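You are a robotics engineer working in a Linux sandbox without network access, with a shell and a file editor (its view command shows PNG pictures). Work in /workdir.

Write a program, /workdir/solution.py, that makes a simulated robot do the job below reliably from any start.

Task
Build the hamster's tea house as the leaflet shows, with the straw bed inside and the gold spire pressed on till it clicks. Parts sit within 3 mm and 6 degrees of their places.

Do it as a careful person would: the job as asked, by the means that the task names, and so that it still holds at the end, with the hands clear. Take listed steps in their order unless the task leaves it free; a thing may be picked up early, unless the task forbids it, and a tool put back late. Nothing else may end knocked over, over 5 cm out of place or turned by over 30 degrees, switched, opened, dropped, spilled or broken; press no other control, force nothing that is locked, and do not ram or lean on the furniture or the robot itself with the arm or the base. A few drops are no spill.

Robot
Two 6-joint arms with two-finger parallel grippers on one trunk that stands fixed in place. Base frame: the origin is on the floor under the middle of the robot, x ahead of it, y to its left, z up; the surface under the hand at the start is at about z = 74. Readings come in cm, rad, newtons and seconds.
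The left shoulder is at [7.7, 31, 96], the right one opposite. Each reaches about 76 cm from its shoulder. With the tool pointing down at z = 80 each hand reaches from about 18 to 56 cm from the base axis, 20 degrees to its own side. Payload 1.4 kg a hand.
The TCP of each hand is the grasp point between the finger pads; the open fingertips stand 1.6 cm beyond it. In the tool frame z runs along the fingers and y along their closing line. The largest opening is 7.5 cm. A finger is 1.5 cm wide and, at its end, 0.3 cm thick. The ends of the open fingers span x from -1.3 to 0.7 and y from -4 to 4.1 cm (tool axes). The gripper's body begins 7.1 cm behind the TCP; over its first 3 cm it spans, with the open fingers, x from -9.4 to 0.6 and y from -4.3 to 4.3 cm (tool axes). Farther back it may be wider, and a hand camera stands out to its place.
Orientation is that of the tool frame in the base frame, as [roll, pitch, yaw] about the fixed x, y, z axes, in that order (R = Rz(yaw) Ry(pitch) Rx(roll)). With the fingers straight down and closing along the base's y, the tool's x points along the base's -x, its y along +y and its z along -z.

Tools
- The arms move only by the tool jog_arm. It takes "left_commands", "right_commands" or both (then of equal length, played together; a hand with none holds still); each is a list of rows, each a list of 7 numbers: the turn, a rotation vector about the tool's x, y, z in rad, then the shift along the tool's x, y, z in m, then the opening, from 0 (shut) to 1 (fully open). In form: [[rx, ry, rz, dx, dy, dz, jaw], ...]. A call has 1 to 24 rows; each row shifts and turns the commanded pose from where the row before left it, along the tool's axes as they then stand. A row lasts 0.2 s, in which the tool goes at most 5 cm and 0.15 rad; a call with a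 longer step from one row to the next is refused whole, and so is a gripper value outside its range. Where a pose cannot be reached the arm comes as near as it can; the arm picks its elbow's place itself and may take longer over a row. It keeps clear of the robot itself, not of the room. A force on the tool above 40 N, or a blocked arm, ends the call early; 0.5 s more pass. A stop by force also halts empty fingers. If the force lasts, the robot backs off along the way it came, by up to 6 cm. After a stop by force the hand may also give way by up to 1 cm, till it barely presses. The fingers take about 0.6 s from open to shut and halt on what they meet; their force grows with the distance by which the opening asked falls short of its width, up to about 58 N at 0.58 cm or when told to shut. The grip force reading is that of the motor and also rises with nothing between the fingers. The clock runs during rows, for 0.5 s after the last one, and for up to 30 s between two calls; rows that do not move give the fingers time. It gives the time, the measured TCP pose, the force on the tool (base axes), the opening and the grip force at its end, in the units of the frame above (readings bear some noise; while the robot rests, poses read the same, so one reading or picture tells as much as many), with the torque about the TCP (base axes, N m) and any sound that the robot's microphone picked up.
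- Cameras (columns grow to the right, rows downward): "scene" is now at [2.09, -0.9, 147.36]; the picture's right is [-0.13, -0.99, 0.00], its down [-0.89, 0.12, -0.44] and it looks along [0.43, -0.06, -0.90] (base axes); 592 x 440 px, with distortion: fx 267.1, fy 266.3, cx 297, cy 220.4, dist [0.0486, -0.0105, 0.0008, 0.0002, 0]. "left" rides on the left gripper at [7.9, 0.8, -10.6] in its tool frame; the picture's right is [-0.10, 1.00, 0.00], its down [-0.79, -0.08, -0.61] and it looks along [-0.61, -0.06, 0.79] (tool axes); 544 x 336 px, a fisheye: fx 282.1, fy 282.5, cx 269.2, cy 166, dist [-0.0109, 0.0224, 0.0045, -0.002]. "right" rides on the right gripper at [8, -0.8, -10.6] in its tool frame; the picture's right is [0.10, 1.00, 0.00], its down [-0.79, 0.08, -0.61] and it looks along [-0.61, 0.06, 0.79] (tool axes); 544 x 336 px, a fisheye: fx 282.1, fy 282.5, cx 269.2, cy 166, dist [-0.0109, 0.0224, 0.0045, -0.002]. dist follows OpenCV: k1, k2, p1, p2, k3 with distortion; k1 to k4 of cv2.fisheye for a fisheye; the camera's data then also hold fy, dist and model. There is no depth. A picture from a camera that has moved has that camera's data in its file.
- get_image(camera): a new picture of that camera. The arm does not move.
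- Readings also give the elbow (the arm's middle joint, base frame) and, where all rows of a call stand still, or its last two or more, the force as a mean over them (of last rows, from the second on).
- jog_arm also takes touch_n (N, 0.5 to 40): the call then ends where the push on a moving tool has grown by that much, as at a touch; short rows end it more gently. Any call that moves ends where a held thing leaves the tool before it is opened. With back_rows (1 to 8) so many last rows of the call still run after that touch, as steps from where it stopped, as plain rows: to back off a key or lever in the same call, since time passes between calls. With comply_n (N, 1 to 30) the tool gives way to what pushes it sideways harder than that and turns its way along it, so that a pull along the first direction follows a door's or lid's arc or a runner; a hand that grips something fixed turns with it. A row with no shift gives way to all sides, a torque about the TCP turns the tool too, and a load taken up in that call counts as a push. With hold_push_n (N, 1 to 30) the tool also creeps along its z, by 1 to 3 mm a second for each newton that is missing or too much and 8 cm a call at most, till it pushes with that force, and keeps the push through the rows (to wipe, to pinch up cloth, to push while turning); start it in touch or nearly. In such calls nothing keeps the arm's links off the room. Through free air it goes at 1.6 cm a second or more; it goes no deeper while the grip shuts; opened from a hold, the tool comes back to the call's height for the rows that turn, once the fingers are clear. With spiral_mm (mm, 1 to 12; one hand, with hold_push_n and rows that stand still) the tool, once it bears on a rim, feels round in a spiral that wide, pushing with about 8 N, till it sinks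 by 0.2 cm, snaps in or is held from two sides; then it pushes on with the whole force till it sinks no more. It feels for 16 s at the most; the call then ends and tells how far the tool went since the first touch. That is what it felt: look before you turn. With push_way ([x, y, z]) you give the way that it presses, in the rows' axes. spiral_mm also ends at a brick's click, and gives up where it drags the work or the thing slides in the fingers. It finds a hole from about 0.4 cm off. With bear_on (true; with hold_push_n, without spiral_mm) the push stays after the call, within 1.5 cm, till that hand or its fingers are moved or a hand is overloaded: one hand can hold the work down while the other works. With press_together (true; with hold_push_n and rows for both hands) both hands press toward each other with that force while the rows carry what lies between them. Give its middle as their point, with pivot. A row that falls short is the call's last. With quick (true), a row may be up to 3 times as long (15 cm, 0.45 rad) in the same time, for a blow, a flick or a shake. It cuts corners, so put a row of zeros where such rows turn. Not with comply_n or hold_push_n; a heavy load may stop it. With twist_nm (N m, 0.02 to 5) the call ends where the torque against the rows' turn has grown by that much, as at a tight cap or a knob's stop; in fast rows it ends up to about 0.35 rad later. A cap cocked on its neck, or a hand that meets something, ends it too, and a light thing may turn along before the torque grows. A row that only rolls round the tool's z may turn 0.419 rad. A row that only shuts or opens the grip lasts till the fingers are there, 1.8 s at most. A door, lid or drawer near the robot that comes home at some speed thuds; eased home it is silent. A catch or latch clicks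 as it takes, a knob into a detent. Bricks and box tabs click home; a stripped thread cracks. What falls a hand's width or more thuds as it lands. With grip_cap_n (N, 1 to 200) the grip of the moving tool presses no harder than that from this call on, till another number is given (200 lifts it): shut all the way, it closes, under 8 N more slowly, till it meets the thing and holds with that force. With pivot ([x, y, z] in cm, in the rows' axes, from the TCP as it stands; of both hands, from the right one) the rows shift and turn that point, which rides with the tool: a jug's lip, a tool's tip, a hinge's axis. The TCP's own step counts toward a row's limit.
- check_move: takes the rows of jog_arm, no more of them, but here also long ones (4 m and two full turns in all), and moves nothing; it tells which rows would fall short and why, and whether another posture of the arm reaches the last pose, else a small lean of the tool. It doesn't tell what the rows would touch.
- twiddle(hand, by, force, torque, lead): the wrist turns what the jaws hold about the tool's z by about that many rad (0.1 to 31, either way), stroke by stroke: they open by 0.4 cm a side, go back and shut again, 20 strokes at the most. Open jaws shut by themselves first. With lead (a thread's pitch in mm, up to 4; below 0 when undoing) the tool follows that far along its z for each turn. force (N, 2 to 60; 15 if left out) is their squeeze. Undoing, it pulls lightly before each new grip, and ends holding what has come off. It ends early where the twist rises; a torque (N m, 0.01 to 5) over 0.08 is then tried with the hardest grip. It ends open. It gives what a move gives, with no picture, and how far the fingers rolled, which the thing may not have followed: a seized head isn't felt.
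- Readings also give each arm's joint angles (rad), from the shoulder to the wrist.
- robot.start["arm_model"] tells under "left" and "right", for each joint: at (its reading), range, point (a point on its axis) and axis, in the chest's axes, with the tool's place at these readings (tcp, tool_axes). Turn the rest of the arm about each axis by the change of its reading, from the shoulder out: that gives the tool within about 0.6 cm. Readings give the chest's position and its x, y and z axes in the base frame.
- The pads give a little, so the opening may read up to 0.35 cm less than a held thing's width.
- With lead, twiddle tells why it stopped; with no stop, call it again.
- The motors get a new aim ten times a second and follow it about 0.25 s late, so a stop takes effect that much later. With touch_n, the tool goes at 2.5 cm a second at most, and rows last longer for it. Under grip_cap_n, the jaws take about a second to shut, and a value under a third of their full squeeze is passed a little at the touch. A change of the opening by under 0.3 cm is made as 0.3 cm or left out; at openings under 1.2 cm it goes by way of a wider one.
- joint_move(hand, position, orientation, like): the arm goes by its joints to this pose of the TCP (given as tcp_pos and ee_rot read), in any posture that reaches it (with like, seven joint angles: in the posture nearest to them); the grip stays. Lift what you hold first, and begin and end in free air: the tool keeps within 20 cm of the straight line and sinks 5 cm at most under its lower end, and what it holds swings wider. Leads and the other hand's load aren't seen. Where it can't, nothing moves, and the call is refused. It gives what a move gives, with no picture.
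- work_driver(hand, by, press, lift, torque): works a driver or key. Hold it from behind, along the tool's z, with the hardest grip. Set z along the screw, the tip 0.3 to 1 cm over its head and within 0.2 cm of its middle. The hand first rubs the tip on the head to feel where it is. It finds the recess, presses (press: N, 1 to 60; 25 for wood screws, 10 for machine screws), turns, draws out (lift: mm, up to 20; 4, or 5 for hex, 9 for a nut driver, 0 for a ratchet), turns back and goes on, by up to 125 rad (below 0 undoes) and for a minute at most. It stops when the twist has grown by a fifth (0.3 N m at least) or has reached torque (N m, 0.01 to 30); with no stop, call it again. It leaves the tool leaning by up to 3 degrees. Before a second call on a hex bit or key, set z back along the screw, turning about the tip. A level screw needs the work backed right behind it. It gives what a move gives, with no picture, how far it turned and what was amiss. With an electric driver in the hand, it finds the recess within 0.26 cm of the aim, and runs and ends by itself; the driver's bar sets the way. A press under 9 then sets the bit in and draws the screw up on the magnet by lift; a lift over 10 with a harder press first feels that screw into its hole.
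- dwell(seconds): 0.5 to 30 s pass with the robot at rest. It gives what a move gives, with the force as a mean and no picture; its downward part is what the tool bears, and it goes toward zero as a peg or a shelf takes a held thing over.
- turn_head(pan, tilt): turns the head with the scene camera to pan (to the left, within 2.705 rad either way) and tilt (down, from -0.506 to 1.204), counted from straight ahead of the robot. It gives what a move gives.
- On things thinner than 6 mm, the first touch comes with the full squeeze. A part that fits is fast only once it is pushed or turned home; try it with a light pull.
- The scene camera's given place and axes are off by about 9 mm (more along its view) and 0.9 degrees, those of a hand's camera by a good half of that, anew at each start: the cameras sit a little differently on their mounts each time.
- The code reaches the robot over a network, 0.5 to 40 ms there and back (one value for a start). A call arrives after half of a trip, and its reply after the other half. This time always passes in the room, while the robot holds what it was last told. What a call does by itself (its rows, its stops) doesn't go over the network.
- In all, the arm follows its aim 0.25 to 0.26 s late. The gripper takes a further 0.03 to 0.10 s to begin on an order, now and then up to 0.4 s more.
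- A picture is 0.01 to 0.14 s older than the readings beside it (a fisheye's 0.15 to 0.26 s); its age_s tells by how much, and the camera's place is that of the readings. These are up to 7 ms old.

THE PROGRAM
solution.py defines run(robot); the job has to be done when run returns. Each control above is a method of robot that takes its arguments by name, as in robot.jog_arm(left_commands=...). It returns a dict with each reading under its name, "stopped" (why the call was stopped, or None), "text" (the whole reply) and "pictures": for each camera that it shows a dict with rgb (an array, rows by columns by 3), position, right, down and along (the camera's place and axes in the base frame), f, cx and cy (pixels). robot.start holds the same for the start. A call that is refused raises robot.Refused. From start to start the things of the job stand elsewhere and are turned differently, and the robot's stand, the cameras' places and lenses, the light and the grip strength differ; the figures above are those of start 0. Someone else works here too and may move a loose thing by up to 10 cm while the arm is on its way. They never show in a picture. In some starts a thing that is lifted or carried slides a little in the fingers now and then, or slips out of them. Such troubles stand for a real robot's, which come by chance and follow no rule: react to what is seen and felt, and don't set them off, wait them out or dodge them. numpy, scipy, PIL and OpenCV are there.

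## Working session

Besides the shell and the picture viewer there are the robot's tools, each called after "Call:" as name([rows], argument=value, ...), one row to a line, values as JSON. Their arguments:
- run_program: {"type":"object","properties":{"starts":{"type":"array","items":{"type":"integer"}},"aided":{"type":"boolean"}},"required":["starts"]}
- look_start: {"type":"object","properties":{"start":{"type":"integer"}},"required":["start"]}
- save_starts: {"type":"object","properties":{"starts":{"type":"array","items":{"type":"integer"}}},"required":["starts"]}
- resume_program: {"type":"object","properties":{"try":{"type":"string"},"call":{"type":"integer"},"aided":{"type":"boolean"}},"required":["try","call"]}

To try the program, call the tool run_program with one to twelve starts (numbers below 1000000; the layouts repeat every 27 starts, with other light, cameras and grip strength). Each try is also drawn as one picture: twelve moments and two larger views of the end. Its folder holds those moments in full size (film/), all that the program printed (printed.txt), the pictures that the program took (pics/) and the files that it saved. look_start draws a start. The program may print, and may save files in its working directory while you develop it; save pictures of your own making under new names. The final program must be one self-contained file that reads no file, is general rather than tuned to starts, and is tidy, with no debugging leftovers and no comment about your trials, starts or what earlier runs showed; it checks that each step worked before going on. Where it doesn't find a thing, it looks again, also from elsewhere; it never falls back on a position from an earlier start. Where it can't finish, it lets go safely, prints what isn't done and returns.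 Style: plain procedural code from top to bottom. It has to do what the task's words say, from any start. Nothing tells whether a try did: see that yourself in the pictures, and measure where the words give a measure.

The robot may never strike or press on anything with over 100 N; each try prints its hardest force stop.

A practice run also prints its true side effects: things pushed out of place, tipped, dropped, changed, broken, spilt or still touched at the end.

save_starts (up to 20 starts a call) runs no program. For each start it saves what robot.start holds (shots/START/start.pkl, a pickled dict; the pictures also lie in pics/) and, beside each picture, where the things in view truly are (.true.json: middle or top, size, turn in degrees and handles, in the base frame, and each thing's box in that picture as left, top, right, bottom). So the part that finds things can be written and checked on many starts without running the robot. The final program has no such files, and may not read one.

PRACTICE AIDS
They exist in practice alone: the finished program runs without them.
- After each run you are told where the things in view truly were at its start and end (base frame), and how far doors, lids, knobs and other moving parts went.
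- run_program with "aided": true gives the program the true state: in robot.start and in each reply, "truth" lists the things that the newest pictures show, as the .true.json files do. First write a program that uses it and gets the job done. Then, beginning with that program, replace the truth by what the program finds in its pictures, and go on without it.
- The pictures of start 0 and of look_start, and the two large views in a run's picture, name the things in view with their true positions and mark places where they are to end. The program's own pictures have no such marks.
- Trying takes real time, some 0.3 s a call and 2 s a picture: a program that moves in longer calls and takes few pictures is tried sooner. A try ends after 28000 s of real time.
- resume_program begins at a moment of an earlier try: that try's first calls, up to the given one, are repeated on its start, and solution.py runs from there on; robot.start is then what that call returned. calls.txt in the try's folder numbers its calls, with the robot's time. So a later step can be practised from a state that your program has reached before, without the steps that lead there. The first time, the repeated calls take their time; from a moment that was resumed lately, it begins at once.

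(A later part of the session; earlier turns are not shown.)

View /workdir/v/a.png

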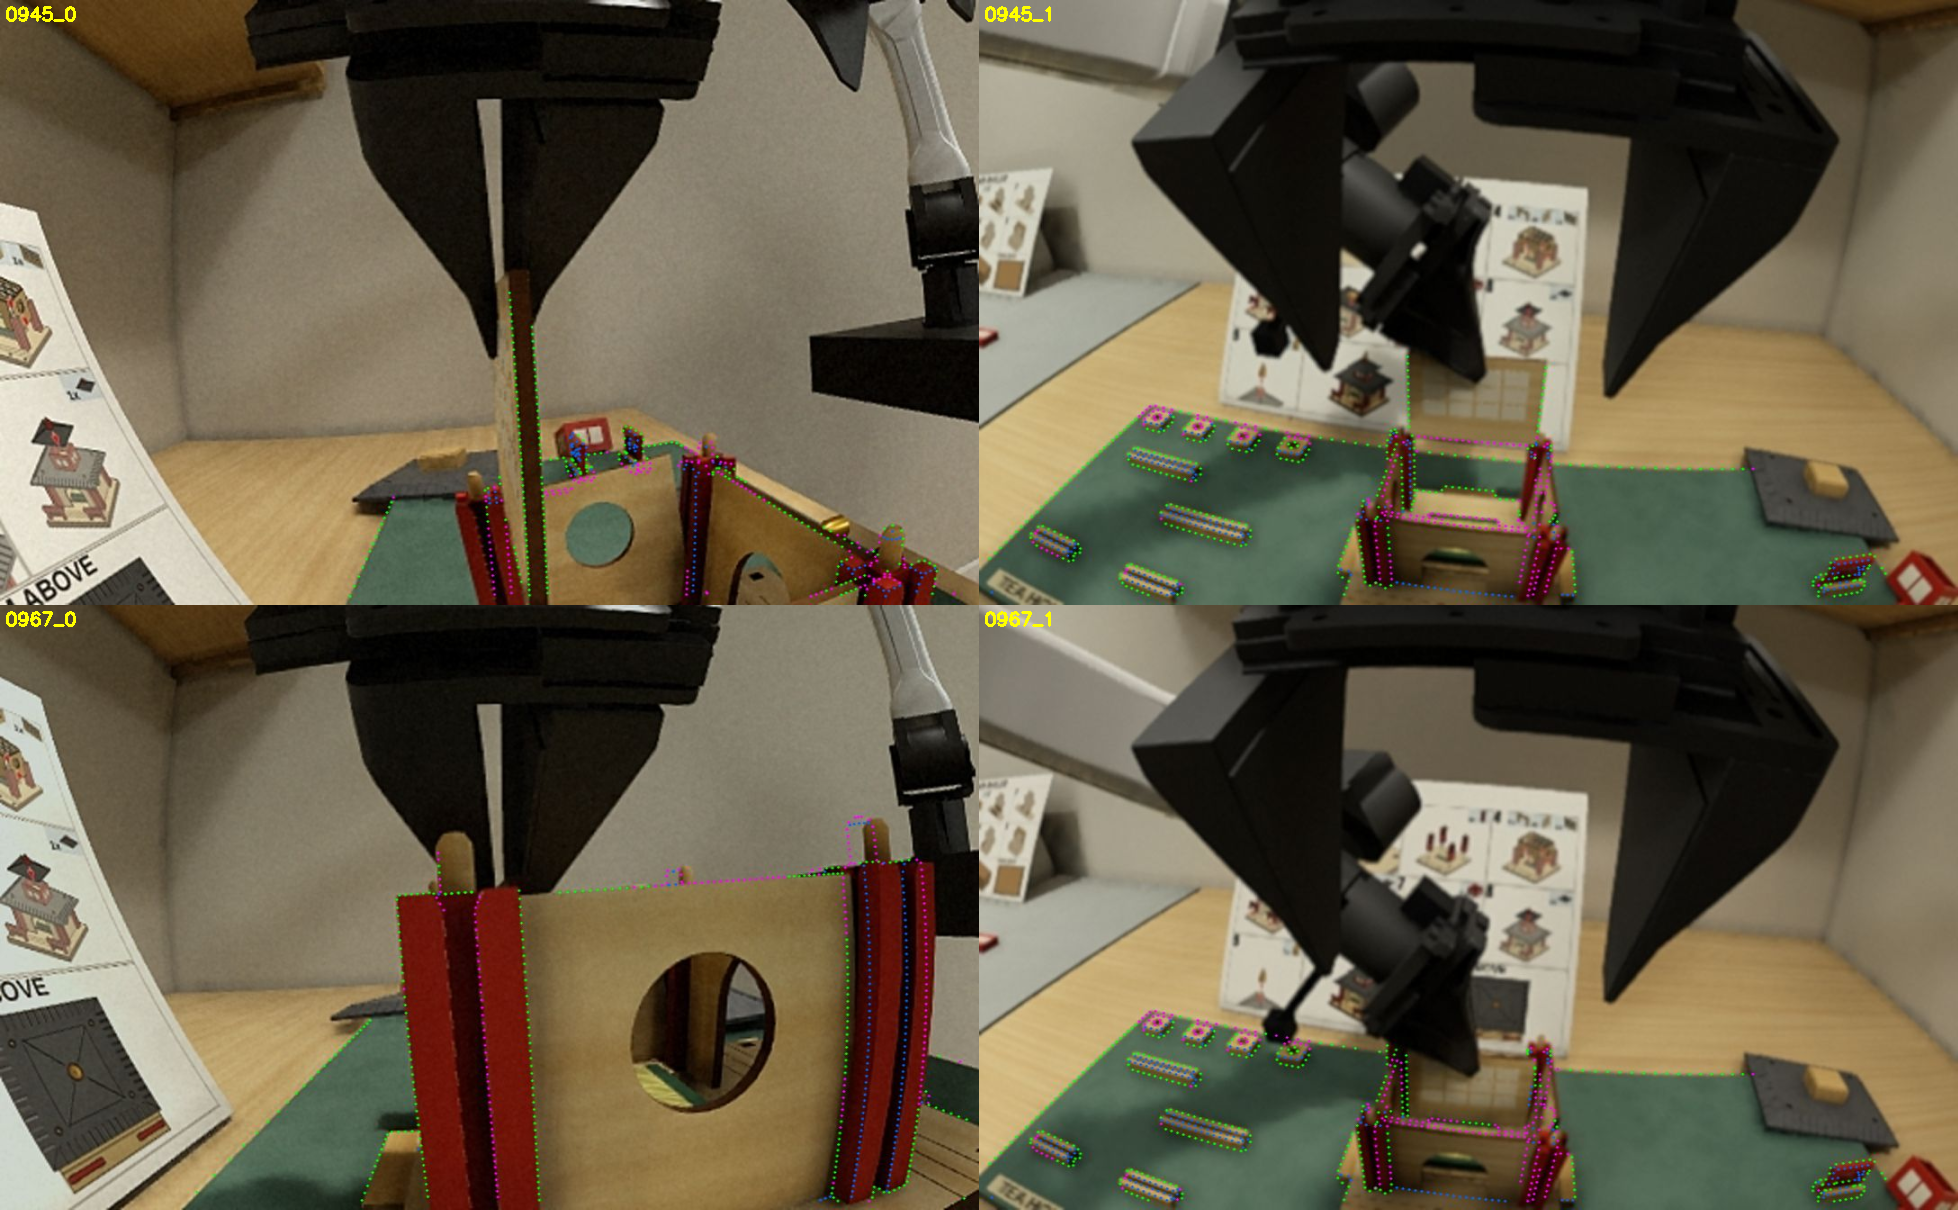

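```bash
cd /workdir && ls && wc -l src/*.py && cat src/p1.py src/p2.py
```

```text
T.pkl
V.pkl
an10.py
an11.py
an12.py
an13.py
an14.py
an4.py
an5.py
an6.py
an7.py
an8.py
an9.py
b1.py
b2.py
b3.py
b4.py
b5.py
b6.py
b7.py
build.py
c1.py
e1.py
e2.py
e3.py
e4.py
e5.py
e6.py
ed.py
exlib.py
fake.py
head.py
kin.py
kin2.py
lab.py
last.py
lay.py
lg.sh
log.pkl
log.txt
mod.py
mont.py
mot.py
off.py
ov.py
par.py
pics
plot.py
reach.py
rect.py
runs
shots
show.py
sm.sh
solution.py
src
src_old1
start0
t1.py
t10.py
t11.py
t12.py
t13.py
t14.py
t2.py
t3.py
t4.py
t5.py
t6.py
t7.py
t8.py
t9.py
tl.py
top.py
tri.py
v
vis.py
x1.py
x2.py
x3.py
x4.py
   70 src/dev.py
  100 src/p1_geo.py
  335 src/p2_vis.py
  160 src/p3_kit.py
  240 src/p4_arm.py
  320 src/p5_plan.py
  260 src/p6_see.py
  117 src/p7_pick.py
  181 src/p8_place.py
  146 src/p9_job.py
 1929 totalcat: src/p1.py: No such file or directory
cat: src/p2.py: No such file or directory
```

```bash
cd /workdir && cat src/p3.py src/p4.py
```

```text
cat: src/p3.py: No such file or directory
cat: src/p4.py: No such file or directory
```

```bash
cd /workdir && cat src/p1_geo.py src/p2_vis.py
```

```text
"""Builds the hamster's tea house.

Lengths are in cm. The board's frame has its origin on the mat under the middle of the house's floor, x away from
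the robot and z up. Cameras and parts are located by fitting the edges of the kit's solids to the pictures.
"""
import cv2
import numpy as np
from scipy.ndimage import gaussian_filter1d
from scipy.spatial import ConvexHull
from scipy.spatial.distance import cdist
from scipy.spatial.transform import Rotation

X, Y, Z = np.eye(3)
DOWN = np.diag([-1.0, 1, -1])
S = {}  # the robot, its arms and what is known of the things on the table


# ---------------------------------------------------------------- turns and the arms' geometry

def rotm(turn):
    angle = np.linalg.norm(turn) + 1e-12
    x, y, z = np.asarray(turn) / angle
    cross = np.array([[0, -z, y], [z, 0, -x], [-y, x, 0]])
    return np.eye(3) + np.sin(angle) * cross + (1 - np.cos(angle)) * cross @ cross


def rotv(R):
    return Rotation.from_matrix(R).as_rotvec()


def rx(a):
    return np.array([[1, 0, 0], [0, np.cos(a), -np.sin(a)], [0, np.sin(a), np.cos(a)]])


def ry(a):
    return np.array([[np.cos(a), 0, np.sin(a)], [0, 1, 0], [-np.sin(a), 0, np.cos(a)]])


def rz(a):
    return np.array([[np.cos(a), -np.sin(a), 0], [np.sin(a), np.cos(a), 0], [0, 0, 1]])


def unit(vector):
    return vector / (np.linalg.norm(vector) + 1e-12)


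def degrees_between(a, b):
    return np.degrees(np.arccos(np.clip(unit(a) @ unit(b), -1, 1)))


def chain(outer, inner):
    """The pose (R, t) that is `inner` in the frame of `outer`."""
    return outer[0] @ inner[0], inner[1] @ outer[0].T + outer[1]


def undo(pose):
    return pose[0].T, -pose[0].T @ pose[1]


def lifted(pose, height):
    return pose[0], pose[1] + height * Z


UPPER, FORE, CRANK, WRIST, TIP = 26.4, np.hypot(24.5, 6), np.arctan2(6, 24.5), 7.4, np.array([4.4, 0, 16.63])
Q_LOW = np.array([-2.5, -1.5, 0.45, -1.53, -1.5, -2.05])
Q_HIGH = np.array([2.5, 2.05, 3.0, 1.53, 1.5, 2.05])


def links(q):
    """Shoulder, elbow, the two wrist joints and the TCP from the arm's foot, with the wrist's and the tool's axes."""
    pan = rz(q[0])
    shoulder = 2 * pan[:, 0]
    elbow = shoulder + UPPER * pan @ ry(q[1])[:, 2]
    pitch_joint = elbow + FORE * pan @ ry(q[1] + q[2] - CRANK)[:, 2]
    wrist = pan @ ry(q[1] + q[2] + q[3] - np.pi)
    yaw_joint = pitch_joint - WRIST * wrist[:, 2]
    R = wrist @ rx(q[4]) @ rz(q[5]) @ DOWN
    return shoulder, elbow, pitch_joint, yaw_joint, yaw_joint + R @ TIP, wrist, R


def forward(q):
    *_, t, _, R = links(q)
    return R, t


def inverse(R, t):
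    """Joint angles for a tool pose, or for many, and how much farther the arm could stretch."""
    x, y, z = (t - R @ TIP).T
    pan, turn = np.arctan2(y, x), (R @ DOWN).T
    ahead, aside = np.cos(pan) * turn[:, 0] + np.sin(pan) * turn[:, 1], np.cos(pan) * turn[:, 1] - np.sin(pan) * turn[:, 0]
    pitch = np.arctan2(ahead[2], turn[2, 2])
    out, up = np.hypot(x, y) - 2 + WRIST * np.sin(pitch), z + WRIST * np.cos(pitch)
    span = np.hypot(out, up)
    elbow = np.arccos(np.clip((span ** 2 - UPPER ** 2 - FORE ** 2) / (2 * UPPER * FORE), -1, 1))
    lean = np.arctan2(out, up) - np.arctan2(FORE * np.sin(elbow), UPPER + FORE * np.cos(elbow))
    q = [pan, lean, elbow + CRANK, pitch + np.pi - lean - elbow - CRANK,
         -np.arcsin(np.clip(aside[2], -1, 1)), np.arctan2(aside[0], aside[1])]
    return np.array(q).T, UPPER + FORE - span


# ---------------------------------------------------------------- solids and rays

ANY, GREEN, WOOD, RED, DARK, GREY, GOLD, STRAW, BROWN, MOSS, WHITE, HAND = range(12)


def box(x0, x1, y0, y1, z0, z1):
    return np.array([[x, y, z] for x in (x0, x1) for y in (y0, y1) for z in (z0, z1)], float)


def stack(*levels, at=(0, 0)):
    """Corners of a solid with rectangular sections (half x, half y, z)."""
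    return np.array([[at[0] + i * a, at[1] + j * b, z] for a, b, z in levels for i in (-1, 1) for j in (-1, 1)], float)


def lathe(*levels, at=(0, 0), n=16):
    """Corners of a solid with round sections (radius, z)."""
    turn = (np.arange(n) + 0.5) * 2 * np.pi / n
    return np.array([[at[0] + r * np.cos(a), at[1] + r * np.sin(a), z] for r, z in levels for a in turn])


def shape(pieces):
    """Planes and edges of convex pieces (corners, colour); a colour may be given per axis."""
    planes, colours, edges, sides, first = [], [], [], [], 0
    for corners, colour in pieces:
        hull = ConvexHull(corners)
        eq = hull.equations
        face = np.argmax(np.abs(eq[:, None] - eq[None]).max(2) < 1e-4, axis=1)
        own = eq[np.unique(face)]
        planes.append(own)
        colours.append(np.broadcast_to(colour, 3)[np.abs(own[:, :3]).argmax(1)])
        for i, near in enumerate(hull.neighbors):
            for k, j in enumerate(near):
                if face[i] < face[j]:
                    edges.append(np.delete(hull.simplices[i], k) + first)
                    sides.append([eq[i, :3], eq[j, :3]])
        first += len(corners)
    return dict(points=np.vstack([corners for corners, _ in pieces]), edges=np.array(edges), sides=np.array(sides),
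                planes=planes, colours=colours, faces=np.vstack(planes), first=np.cumsum([0] + [len(p) for p in planes[:-1]]),
                lo=np.array([c.min(0) for c, _ in pieces]), hi=np.array([c.max(0) for c, _ in pieces]))


def outside(model, points):
    """How far at least each point lies outside a model."""
    beyond = points @ model['faces'][:, :3].T + model['faces'][:, 3]
    return np.maximum.reduceat(beyond, model['first'], axis=1).min(1)


def skin(model, spacing):
    """Points spread over a model's edges and faces."""
    points = [np.linspace(a, b, int(np.linalg.norm(b - a) / spacing) + 2) for a, b in model['points'][model['edges']]]
    for lo, hi, planes in zip(model['lo'], model['hi'], model['planes']):
        grid = np.meshgrid(*[np.linspace(a, b, int((b - a) / spacing) + 2) for a, b in zip(lo, hi)])
        grid = np.stack(grid, -1).reshape(-1, 3)
        depth = (grid @ planes[:, :3].T + planes[:, 3]).max(1)
        points.append(grid[(depth < 1e-6) & (depth > -0.7 * spacing)])
    points = np.vstack(points)
    return points[np.unique(np.round(points / (0.6 * spacing)), axis=0, return_index=True)[1]]


def node(R=None, t=(0, 0, 0), model=None, parent=None):
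    """A thing or a camera with its pose, in the board's frame or in its parent's."""
    return dict(R=np.eye(3) if R is None else np.array(R), t=np.array(t, float), model=model, parent=parent)


def world(thing):
    own = thing['R'], thing['t']
    return own if thing['parent'] is None else chain(world(thing['parent']), own)


def attach(thing, parent):
    """Makes a thing ride on another, or on none, without moving it."""
    thing['R'], thing['t'] = world(thing) if parent is None else chain(undo(world(parent)), world(thing))
    thing['parent'] = parent


def slab(eye, rays, lo, hi):
    """Which rays pass through which boxes."""
    with np.errstate(divide='ignore', invalid='ignore'):
        a, b = (lo - eye)[None] / rays[:, None], (hi - eye)[None] / rays[:, None]
    return np.maximum(np.minimum(a, b).max(2), 0) <= np.maximum(a, b).min(2)


def cast(things, eye, rays):
    """Distance, colour, normal and thing's number of what each ray meets first."""
    far, colour = np.full(len(rays), 1e3), np.zeros(len(rays), int)
    normal, which = np.zeros((len(rays), 3)), np.full(len(rays), -1)
    for number, thing in enumerate(things):
        R, t = world(thing)
        m, e, d = thing['model'], (eye - t) @ R, rays @ R
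        near = np.flatnonzero(slab(e, d, m['lo'].min(0)[None], m['hi'].max(0)[None])[:, 0])
        through = slab(e, d[near], m['lo'], m['hi'])
        for k in np.flatnonzero(through.any(0)):
            i, planes = near[through[:, k]], m['planes'][k]
            slope = d[i] @ planes[:, :3].T + 1e-12
            reach = -(planes[:, :3] @ e + planes[:, 3]) / slope
            enter = np.where(slope < 0, reach, -1e9)
            face, dist = enter.argmax(1), enter.max(1)
            hit = (dist > 0) & (dist <= np.where(slope > 0, reach, 1e9).min(1)) & (dist < far[i])
            i, face = i[hit], face[hit]
            far[i], colour[i], which[i] = dist[hit], m['colours'][k][face], number
            normal[i] = planes[face, :3] @ R.T
    return far, colour, normal, which


# ---------------------------------------------------------------- cameras and colours

def bend(lens, angle):
    """Picture radius, in focal lengths, of a ray at this angle from the camera's axis."""
    k = lens['dist']
    if lens['model'] == 'fisheye':
        return angle * (1 + k[0] * angle ** 2 + k[1] * angle ** 4 + k[2] * angle ** 6 + k[3] * angle ** 8)
    r = np.tan(np.minimum(angle, 1.1))
    return r * (1 + k[0] * r ** 2 + k[1] * r ** 4)


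def project(view, points):
    R, t = world(view)
    local, lens = (points - t) @ R, view['lens']
    r = np.hypot(local[..., 0], local[..., 1]) + 1e-9
    scale = bend(lens, np.minimum(np.arctan2(r, local[..., 2]), 1.5)) / r
    return local[..., :2] * scale[..., None] * [lens['f'], lens['fy']] + [lens['cx'], lens['cy']]


def rays_of(view, pixels):
    lens = view['lens']
    flat = (np.asarray(pixels, float) - [lens['cx'], lens['cy']]) / [lens['f'], lens['fy']]
    r = np.hypot(flat[..., 0], flat[..., 1]) + 1e-9
    table = np.linspace(0, 1.5 if lens['model'] == 'fisheye' else 1.1, 600)
    angle = np.interp(r, bend(lens, table), table)
    local = np.concatenate([flat * (np.sin(angle) / r)[..., None], np.cos(angle)[..., None]], -1)
    return local @ world(view)[0].T


def inside(view, pixels, margin=3):
    rows, columns = view['rgb'].shape[:2]
    return ((pixels >= margin) & (pixels <= [columns - 1 - margin, rows - 1 - margin])).all(-1)


def lookup(image, pixels):
    pixels = pixels.astype(np.float32)
    return cv2.remap(image, pixels[..., 0], pixels[..., 1], cv2.INTER_LINEAR, borderMode=cv2.BORDER_REPLICATE)


def ramp(value, zero, one):
    return np.clip((value - zero) / (one - zero), 0, 1)


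def colour_maps(rgb):
    """How well each pixel fits each of the kit's colours, from 0 to 1."""
    r, g, b = np.moveaxis(cv2.GaussianBlur(rgb, (0, 0), 0.7), 2, 0)
    warm, blue, light = np.log((r + 8) / (g + 8)), np.log((b + 8) / (g + 8)), np.maximum(r, g)
    maps = np.zeros((HAND + 1,) + r.shape, np.float32)
    maps[GREEN] = ramp(warm, -0.07, -0.18) * ramp(blue, -0.62, -0.45)
    maps[WOOD] = ramp(warm, -0.06, 0.03) * ramp(warm, 0.62, 0.42) * ramp(blue, -0.12, -0.25) * ramp(light, 35, 75)
    maps[RED] = ramp(warm, 0.5, 0.9)
    maps[DARK] = ramp(light, 100, 45) * (1 - maps[GREEN])
    maps[GREY] = ramp(np.abs(warm - 0.04), 0.25, 0.13) * ramp(np.abs(blue), 0.35, 0.2) * ramp(light, 190, 150)
    maps[GOLD] = ramp(blue, -0.6, -0.95) * ramp(warm, 0.1, 0.2) * ramp(warm, 0.8, 0.6)
    maps[STRAW] = ramp(blue, -0.45, -0.65) * ramp(warm + 0.35 * blue, -0.04, -0.12) * ramp(warm, -0.25, -0.12)
    maps[BROWN] = ramp(warm, 0.3, 0.5) * ramp(warm, 1.2, 0.9)
    maps[MOSS] = ramp(warm, -0.15, -0.35) * ramp(blue, -0.35, -0.55)
    maps[WHITE] = ramp(blue, -0.22, -0.12) * ramp(light, 100, 140)
    maps[HAND] = ramp(light, 105, 70) * ramp(warm, -0.25, -0.1) * ramp(warm, 0.7, 0.5)
    return maps


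# ---------------------------------------------------------------- fitting edges

def outline(view, things, wanted, spacing=4.0):
    """Points on the visible edges of the wanted things, with their normals in the picture and the colours beside them."""
    eye, parts = world(view)[1], []
    for number, thing in enumerate(things):
        if not any(thing is w for w in wanted):
            continue
        R, t = world(thing)
        m = thing['model']
        a, b = (m['points'][m['edges'][:, k]] @ R.T + t for k in (0, 1))
        facing = np.einsum('ekc,ec->ek', m['sides'] @ R.T, eye - a) > 0
        sharp = (m['sides'][:, 0] * m['sides'][:, 1]).sum(1) < 0.88
        seen = np.flatnonzero(facing.any(1) & (sharp | ~facing.all(1)))
        curve = project(view, a[seen, None] + (b - a)[seen, None] * np.linspace(0, 1, 5)[:, None])
        length = np.linalg.norm(np.diff(curve, axis=1), axis=2).sum(1)
        count = np.where(length > 1.5, np.clip(np.round(length / spacing), 1, 60), 0).astype(int)
        edge = np.repeat(seen, count)
        share = (np.arange(count.sum()) - np.repeat(np.cumsum(count) - count, count) + 0.5) / np.repeat(count, count)
        parts.append((a[edge] + (b - a)[edge] * share[:, None], (b - a)[edge], np.full(len(edge), number), edge, share))
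    point, along, number, edge, share = (np.concatenate(column) for column in zip(*parts))
    pixel = project(view, point)
    tangent = project(view, point + along * 1e-3) - pixel
    tangent /= np.linalg.norm(tangent, axis=1)[:, None] + 1e-12
    lines = dict(point=point, number=number, edge=edge, share=share, pixel=pixel, normal=tangent[:, ::-1] * [1, -1])
    lines = {key: value[inside(view, pixel, 4)] for key, value in lines.items()}
    steps = np.array([-0.4, 0.4, -1.8, 1.8, -4.5, 4.5])
    probes = lines['pixel'][:, None] + lines['normal'][:, None] * steps[:, None]
    far, colour, normal, which = cast(things, eye, rays_of(view, probes.reshape(-1, 2)))
    far, colour, which = (v.reshape(-1, 6) for v in (far, colour, which))
    normal = normal.reshape(-1, 6, 3)
    depth = np.linalg.norm(lines['point'] - eye, axis=1)[:, None]
    own = (which[:, :2] == lines['number'][:, None]) & (np.abs(far[:, :2] - depth) < 0.25 + 0.01 * depth)
    differ = ((colour[:, 0] != colour[:, 1]) | ((normal[:, 0] * normal[:, 1]).sum(1) < 0.88)
              | (np.abs(far[:, 0] - far[:, 1]) > 0.5))
    keep = own.any(1) & (far[:, :2] > depth - 0.6).all(1) & differ & (colour[:, :2] == colour[:, 2:4]).all(1)
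    keep &= (colour != HAND).all(1) | (own & (colour[:, :2] == HAND)).any(1)
    lines['colour'] = colour[:, :2]
    return {key: value[keep] for key, value in lines.items()}


def edge_scores(view, lines, reach):
    """For each line, how much each half-pixel step along it looks like its edge, and the edge's finer place there."""
    steps = np.arange(-2 * reach - 4, 2 * reach + 5) / 2
    normal = lines['normal'][:, None]
    pixels = lines['pixel'][:, None] + normal * steps[:, None]
    profile = sum(lookup(view['rgb'], pixels + normal[..., ::-1] * [k, -k]) for k in (-1, 0, 1)) / 3
    profile = gaussian_filter1d(profile, 1.0, axis=1)
    slope = np.linalg.norm(profile[:, 2:] - profile[:, :-2], axis=2)
    before, here, after = slope[:, 2:-4], slope[:, 3:-3], slope[:, 4:-2]
    finer = steps[4:-4] + 0.25 * np.clip((before - after) / np.minimum(before - 2 * here + after, -1e-6), -1, 1)
    strength = ramp(here / (profile[:, 4:-4].max(2) + 25), 0.03, 0.16) * (here >= before) * (here > after)
    change = np.zeros_like(here)
    for colour in range(1, HAND + 1):
        for side, sign in ((0, 1), (1, -1)):
            i = np.flatnonzero(lines['colour'][:, side] == colour)
            if len(i):
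                fits = lookup(view['maps'][colour], pixels[i])
                change[i] += sign * (fits[:, :-8] - fits[:, 8:])
    change[(lines['colour'] != ANY).all(1)] *= 0.65
    change[lines['colour'][:, 0] == lines['colour'][:, 1]] = 0.15
    return strength * np.clip(change, 0, 1) * inside(view, pixels[:, 4:-4], 2), finer


def leeway(shift, turn):
    """The spread of a pose that may be off by so many cm and degrees along each axis."""
    return np.diag(np.r_[np.broadcast_to(shift, 3), np.radians(np.broadcast_to(turn, 3))])


def loosen(thing, spread, pivot):
    """Lets a fit move a thing within a spread round a pivot, both given in its parent's frame."""
    thing['prior'], thing['step'] = (thing['R'], thing['t'], np.array(pivot, float), spread), np.zeros(6)
    thing['cover'] = spread @ spread.T
    return thing


def set_step(thing, step):
    R, t, pivot, spread = thing['prior']
    move = spread @ step
    turn = rotm(move[3:])
    thing['step'], thing['R'], thing['t'] = step, turn @ R, pivot + turn @ (t - pivot) + move[:3]


def carries(carrier, thing):
    return thing is not None and (thing is carrier or carries(carrier, thing['parent']))


def line_slopes(view, things, lines, free):
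    """How far each line's edge moves in the picture for a step of each free thing."""
    pull = np.stack([((project(view, lines['point'] + 1e-3 * axis) - lines['pixel']) * lines['normal']).sum(1)
                     for axis in np.eye(3)], 1) * 1e3
    blocks = []
    for mover in free:
        R, t = world(mover['parent'] or node())
        _, _, pivot, spread = mover['prior']
        sign = np.array([carries(mover, thing) for thing in things], float)[lines['number']] - carries(mover, view)
        lever = lines['point'] - t - R @ (pivot + spread[:3] @ mover['step'])
        blocks.append(sign[:, None] * np.hstack([pull @ R, np.cross(lever, pull) @ R]) @ spread)
    return np.hstack(blocks)


def gather(jobs, free, reach, spacing):
    """Edge evidence of all jobs (view, things in it, things to use)."""
    found = []
    for job, (view, things, wanted) in enumerate(jobs):
        lines = outline(view, things, wanted, spacing)
        if len(lines['point']):
            lines['score'], lines['finer'] = edge_scores(view, lines, reach)
            lines['slopes'] = line_slopes(view, things, lines, free)
            lines['job'] = np.full(len(lines['point']), job)
            found.append(lines)
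    return {key: np.concatenate([lines[key] for lines in found]) for key in found[0]} if found else None


def search(lines, start, reach):
    """The step that brings most lines onto edges, by narrowing random trials."""
    dice = np.random.default_rng(0)
    pick = dice.permutation(np.flatnonzero(lines['colour'][:, 0] != lines['colour'][:, 1]))[:500]
    if len(pick) < 6:
        return np.zeros_like(start)
    slopes, rows = lines['slopes'][pick], np.arange(len(pick))
    size = len(start)
    mean = np.zeros(size)
    cover = np.linalg.inv(np.eye(size) + slopes.T @ slopes / len(pick) / (0.45 * reach) ** 2)
    for blur in np.geomspace(max(reach / 5, 1.5), 1.0, 6):
        smooth = np.pad(gaussian_filter1d(lines['score'][pick], 2 * blur, axis=1, mode='constant'), ((0, 0), (1, 1)))
        smooth = np.minimum(smooth * 5 * blur, 1)
        trials = mean + dice.standard_normal((900, size)) @ np.linalg.cholesky(cover + 1e-9 * np.eye(size)).T
        at = np.clip(np.round(2 * (trials @ slopes.T + reach)) + 1, 0, smooth.shape[1] - 1).astype(int)
        merit = smooth[rows, at].mean(1) - 0.004 * ((trials + start) ** 2).sum(1)
        best = trials[np.argsort(-merit)[:45]]
        mean, cover = best.mean(0), 1.2 * np.cov(best.T) + 0.03 * cover
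    return mean


def settle(lines, start, step, widths):
    """Weighted least squares onto the nearest good edge of each line."""
    slopes, rows = lines['slopes'], np.arange(len(lines['slopes']))
    for width in widths:
        miss = lines['finer'] - (slopes @ step)[:, None]
        weight = lines['score'] / (1 + (miss / width) ** 2) ** 2
        best = weight.argmax(1)
        weight = weight[rows, best] / max(width, 0.8) ** 2
        firm = slopes.T @ (slopes * weight[:, None]) + np.eye(len(start))
        step = np.linalg.solve(firm, slopes.T @ (weight * lines['finer'][rows, best]) - start)
    lines['miss'] = lines['finer'][rows, best] - slopes @ step
    lines['weight'] = weight
    lines['met'] = (lines['score'][rows, best] > 0.2) & (np.abs(lines['miss']) < 1.2)
    lines['clear'] = lines['colour'][:, 0] != lines['colour'][:, 1]
    return step, firm


def fit(jobs, free, reach=12, spacing=4.0):
    """Moves the free things till the models' edges lie on the pictures'. Gives the lines of the last round."""
    lines = None
    for span in [r for r in (reach, reach // 2) if r > 5] + [4, 3]:
        lines = gather(jobs, free, span, spacing if span < 5 else 1.5 * spacing)
        if lines is None:
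            break
        start = np.concatenate([thing['step'] for thing in free])
        step = search(lines, start, span) if span > 5 else np.zeros_like(start)
        step, firm = settle(lines, start, step, (2.5, 2, 1.5, 1.5) if span > 3 else (1.2, 1.0, 0.8, 0.8))
        cover = np.linalg.inv(firm)
        for k, thing in enumerate(free):
            set_step(thing, (start + step)[6 * k:6 * k + 6])
            thing['cover'] = thing['prior'][3] @ cover[6 * k:6 * k + 6, 6 * k:6 * k + 6] @ thing['prior'][3].T
    return lines
```

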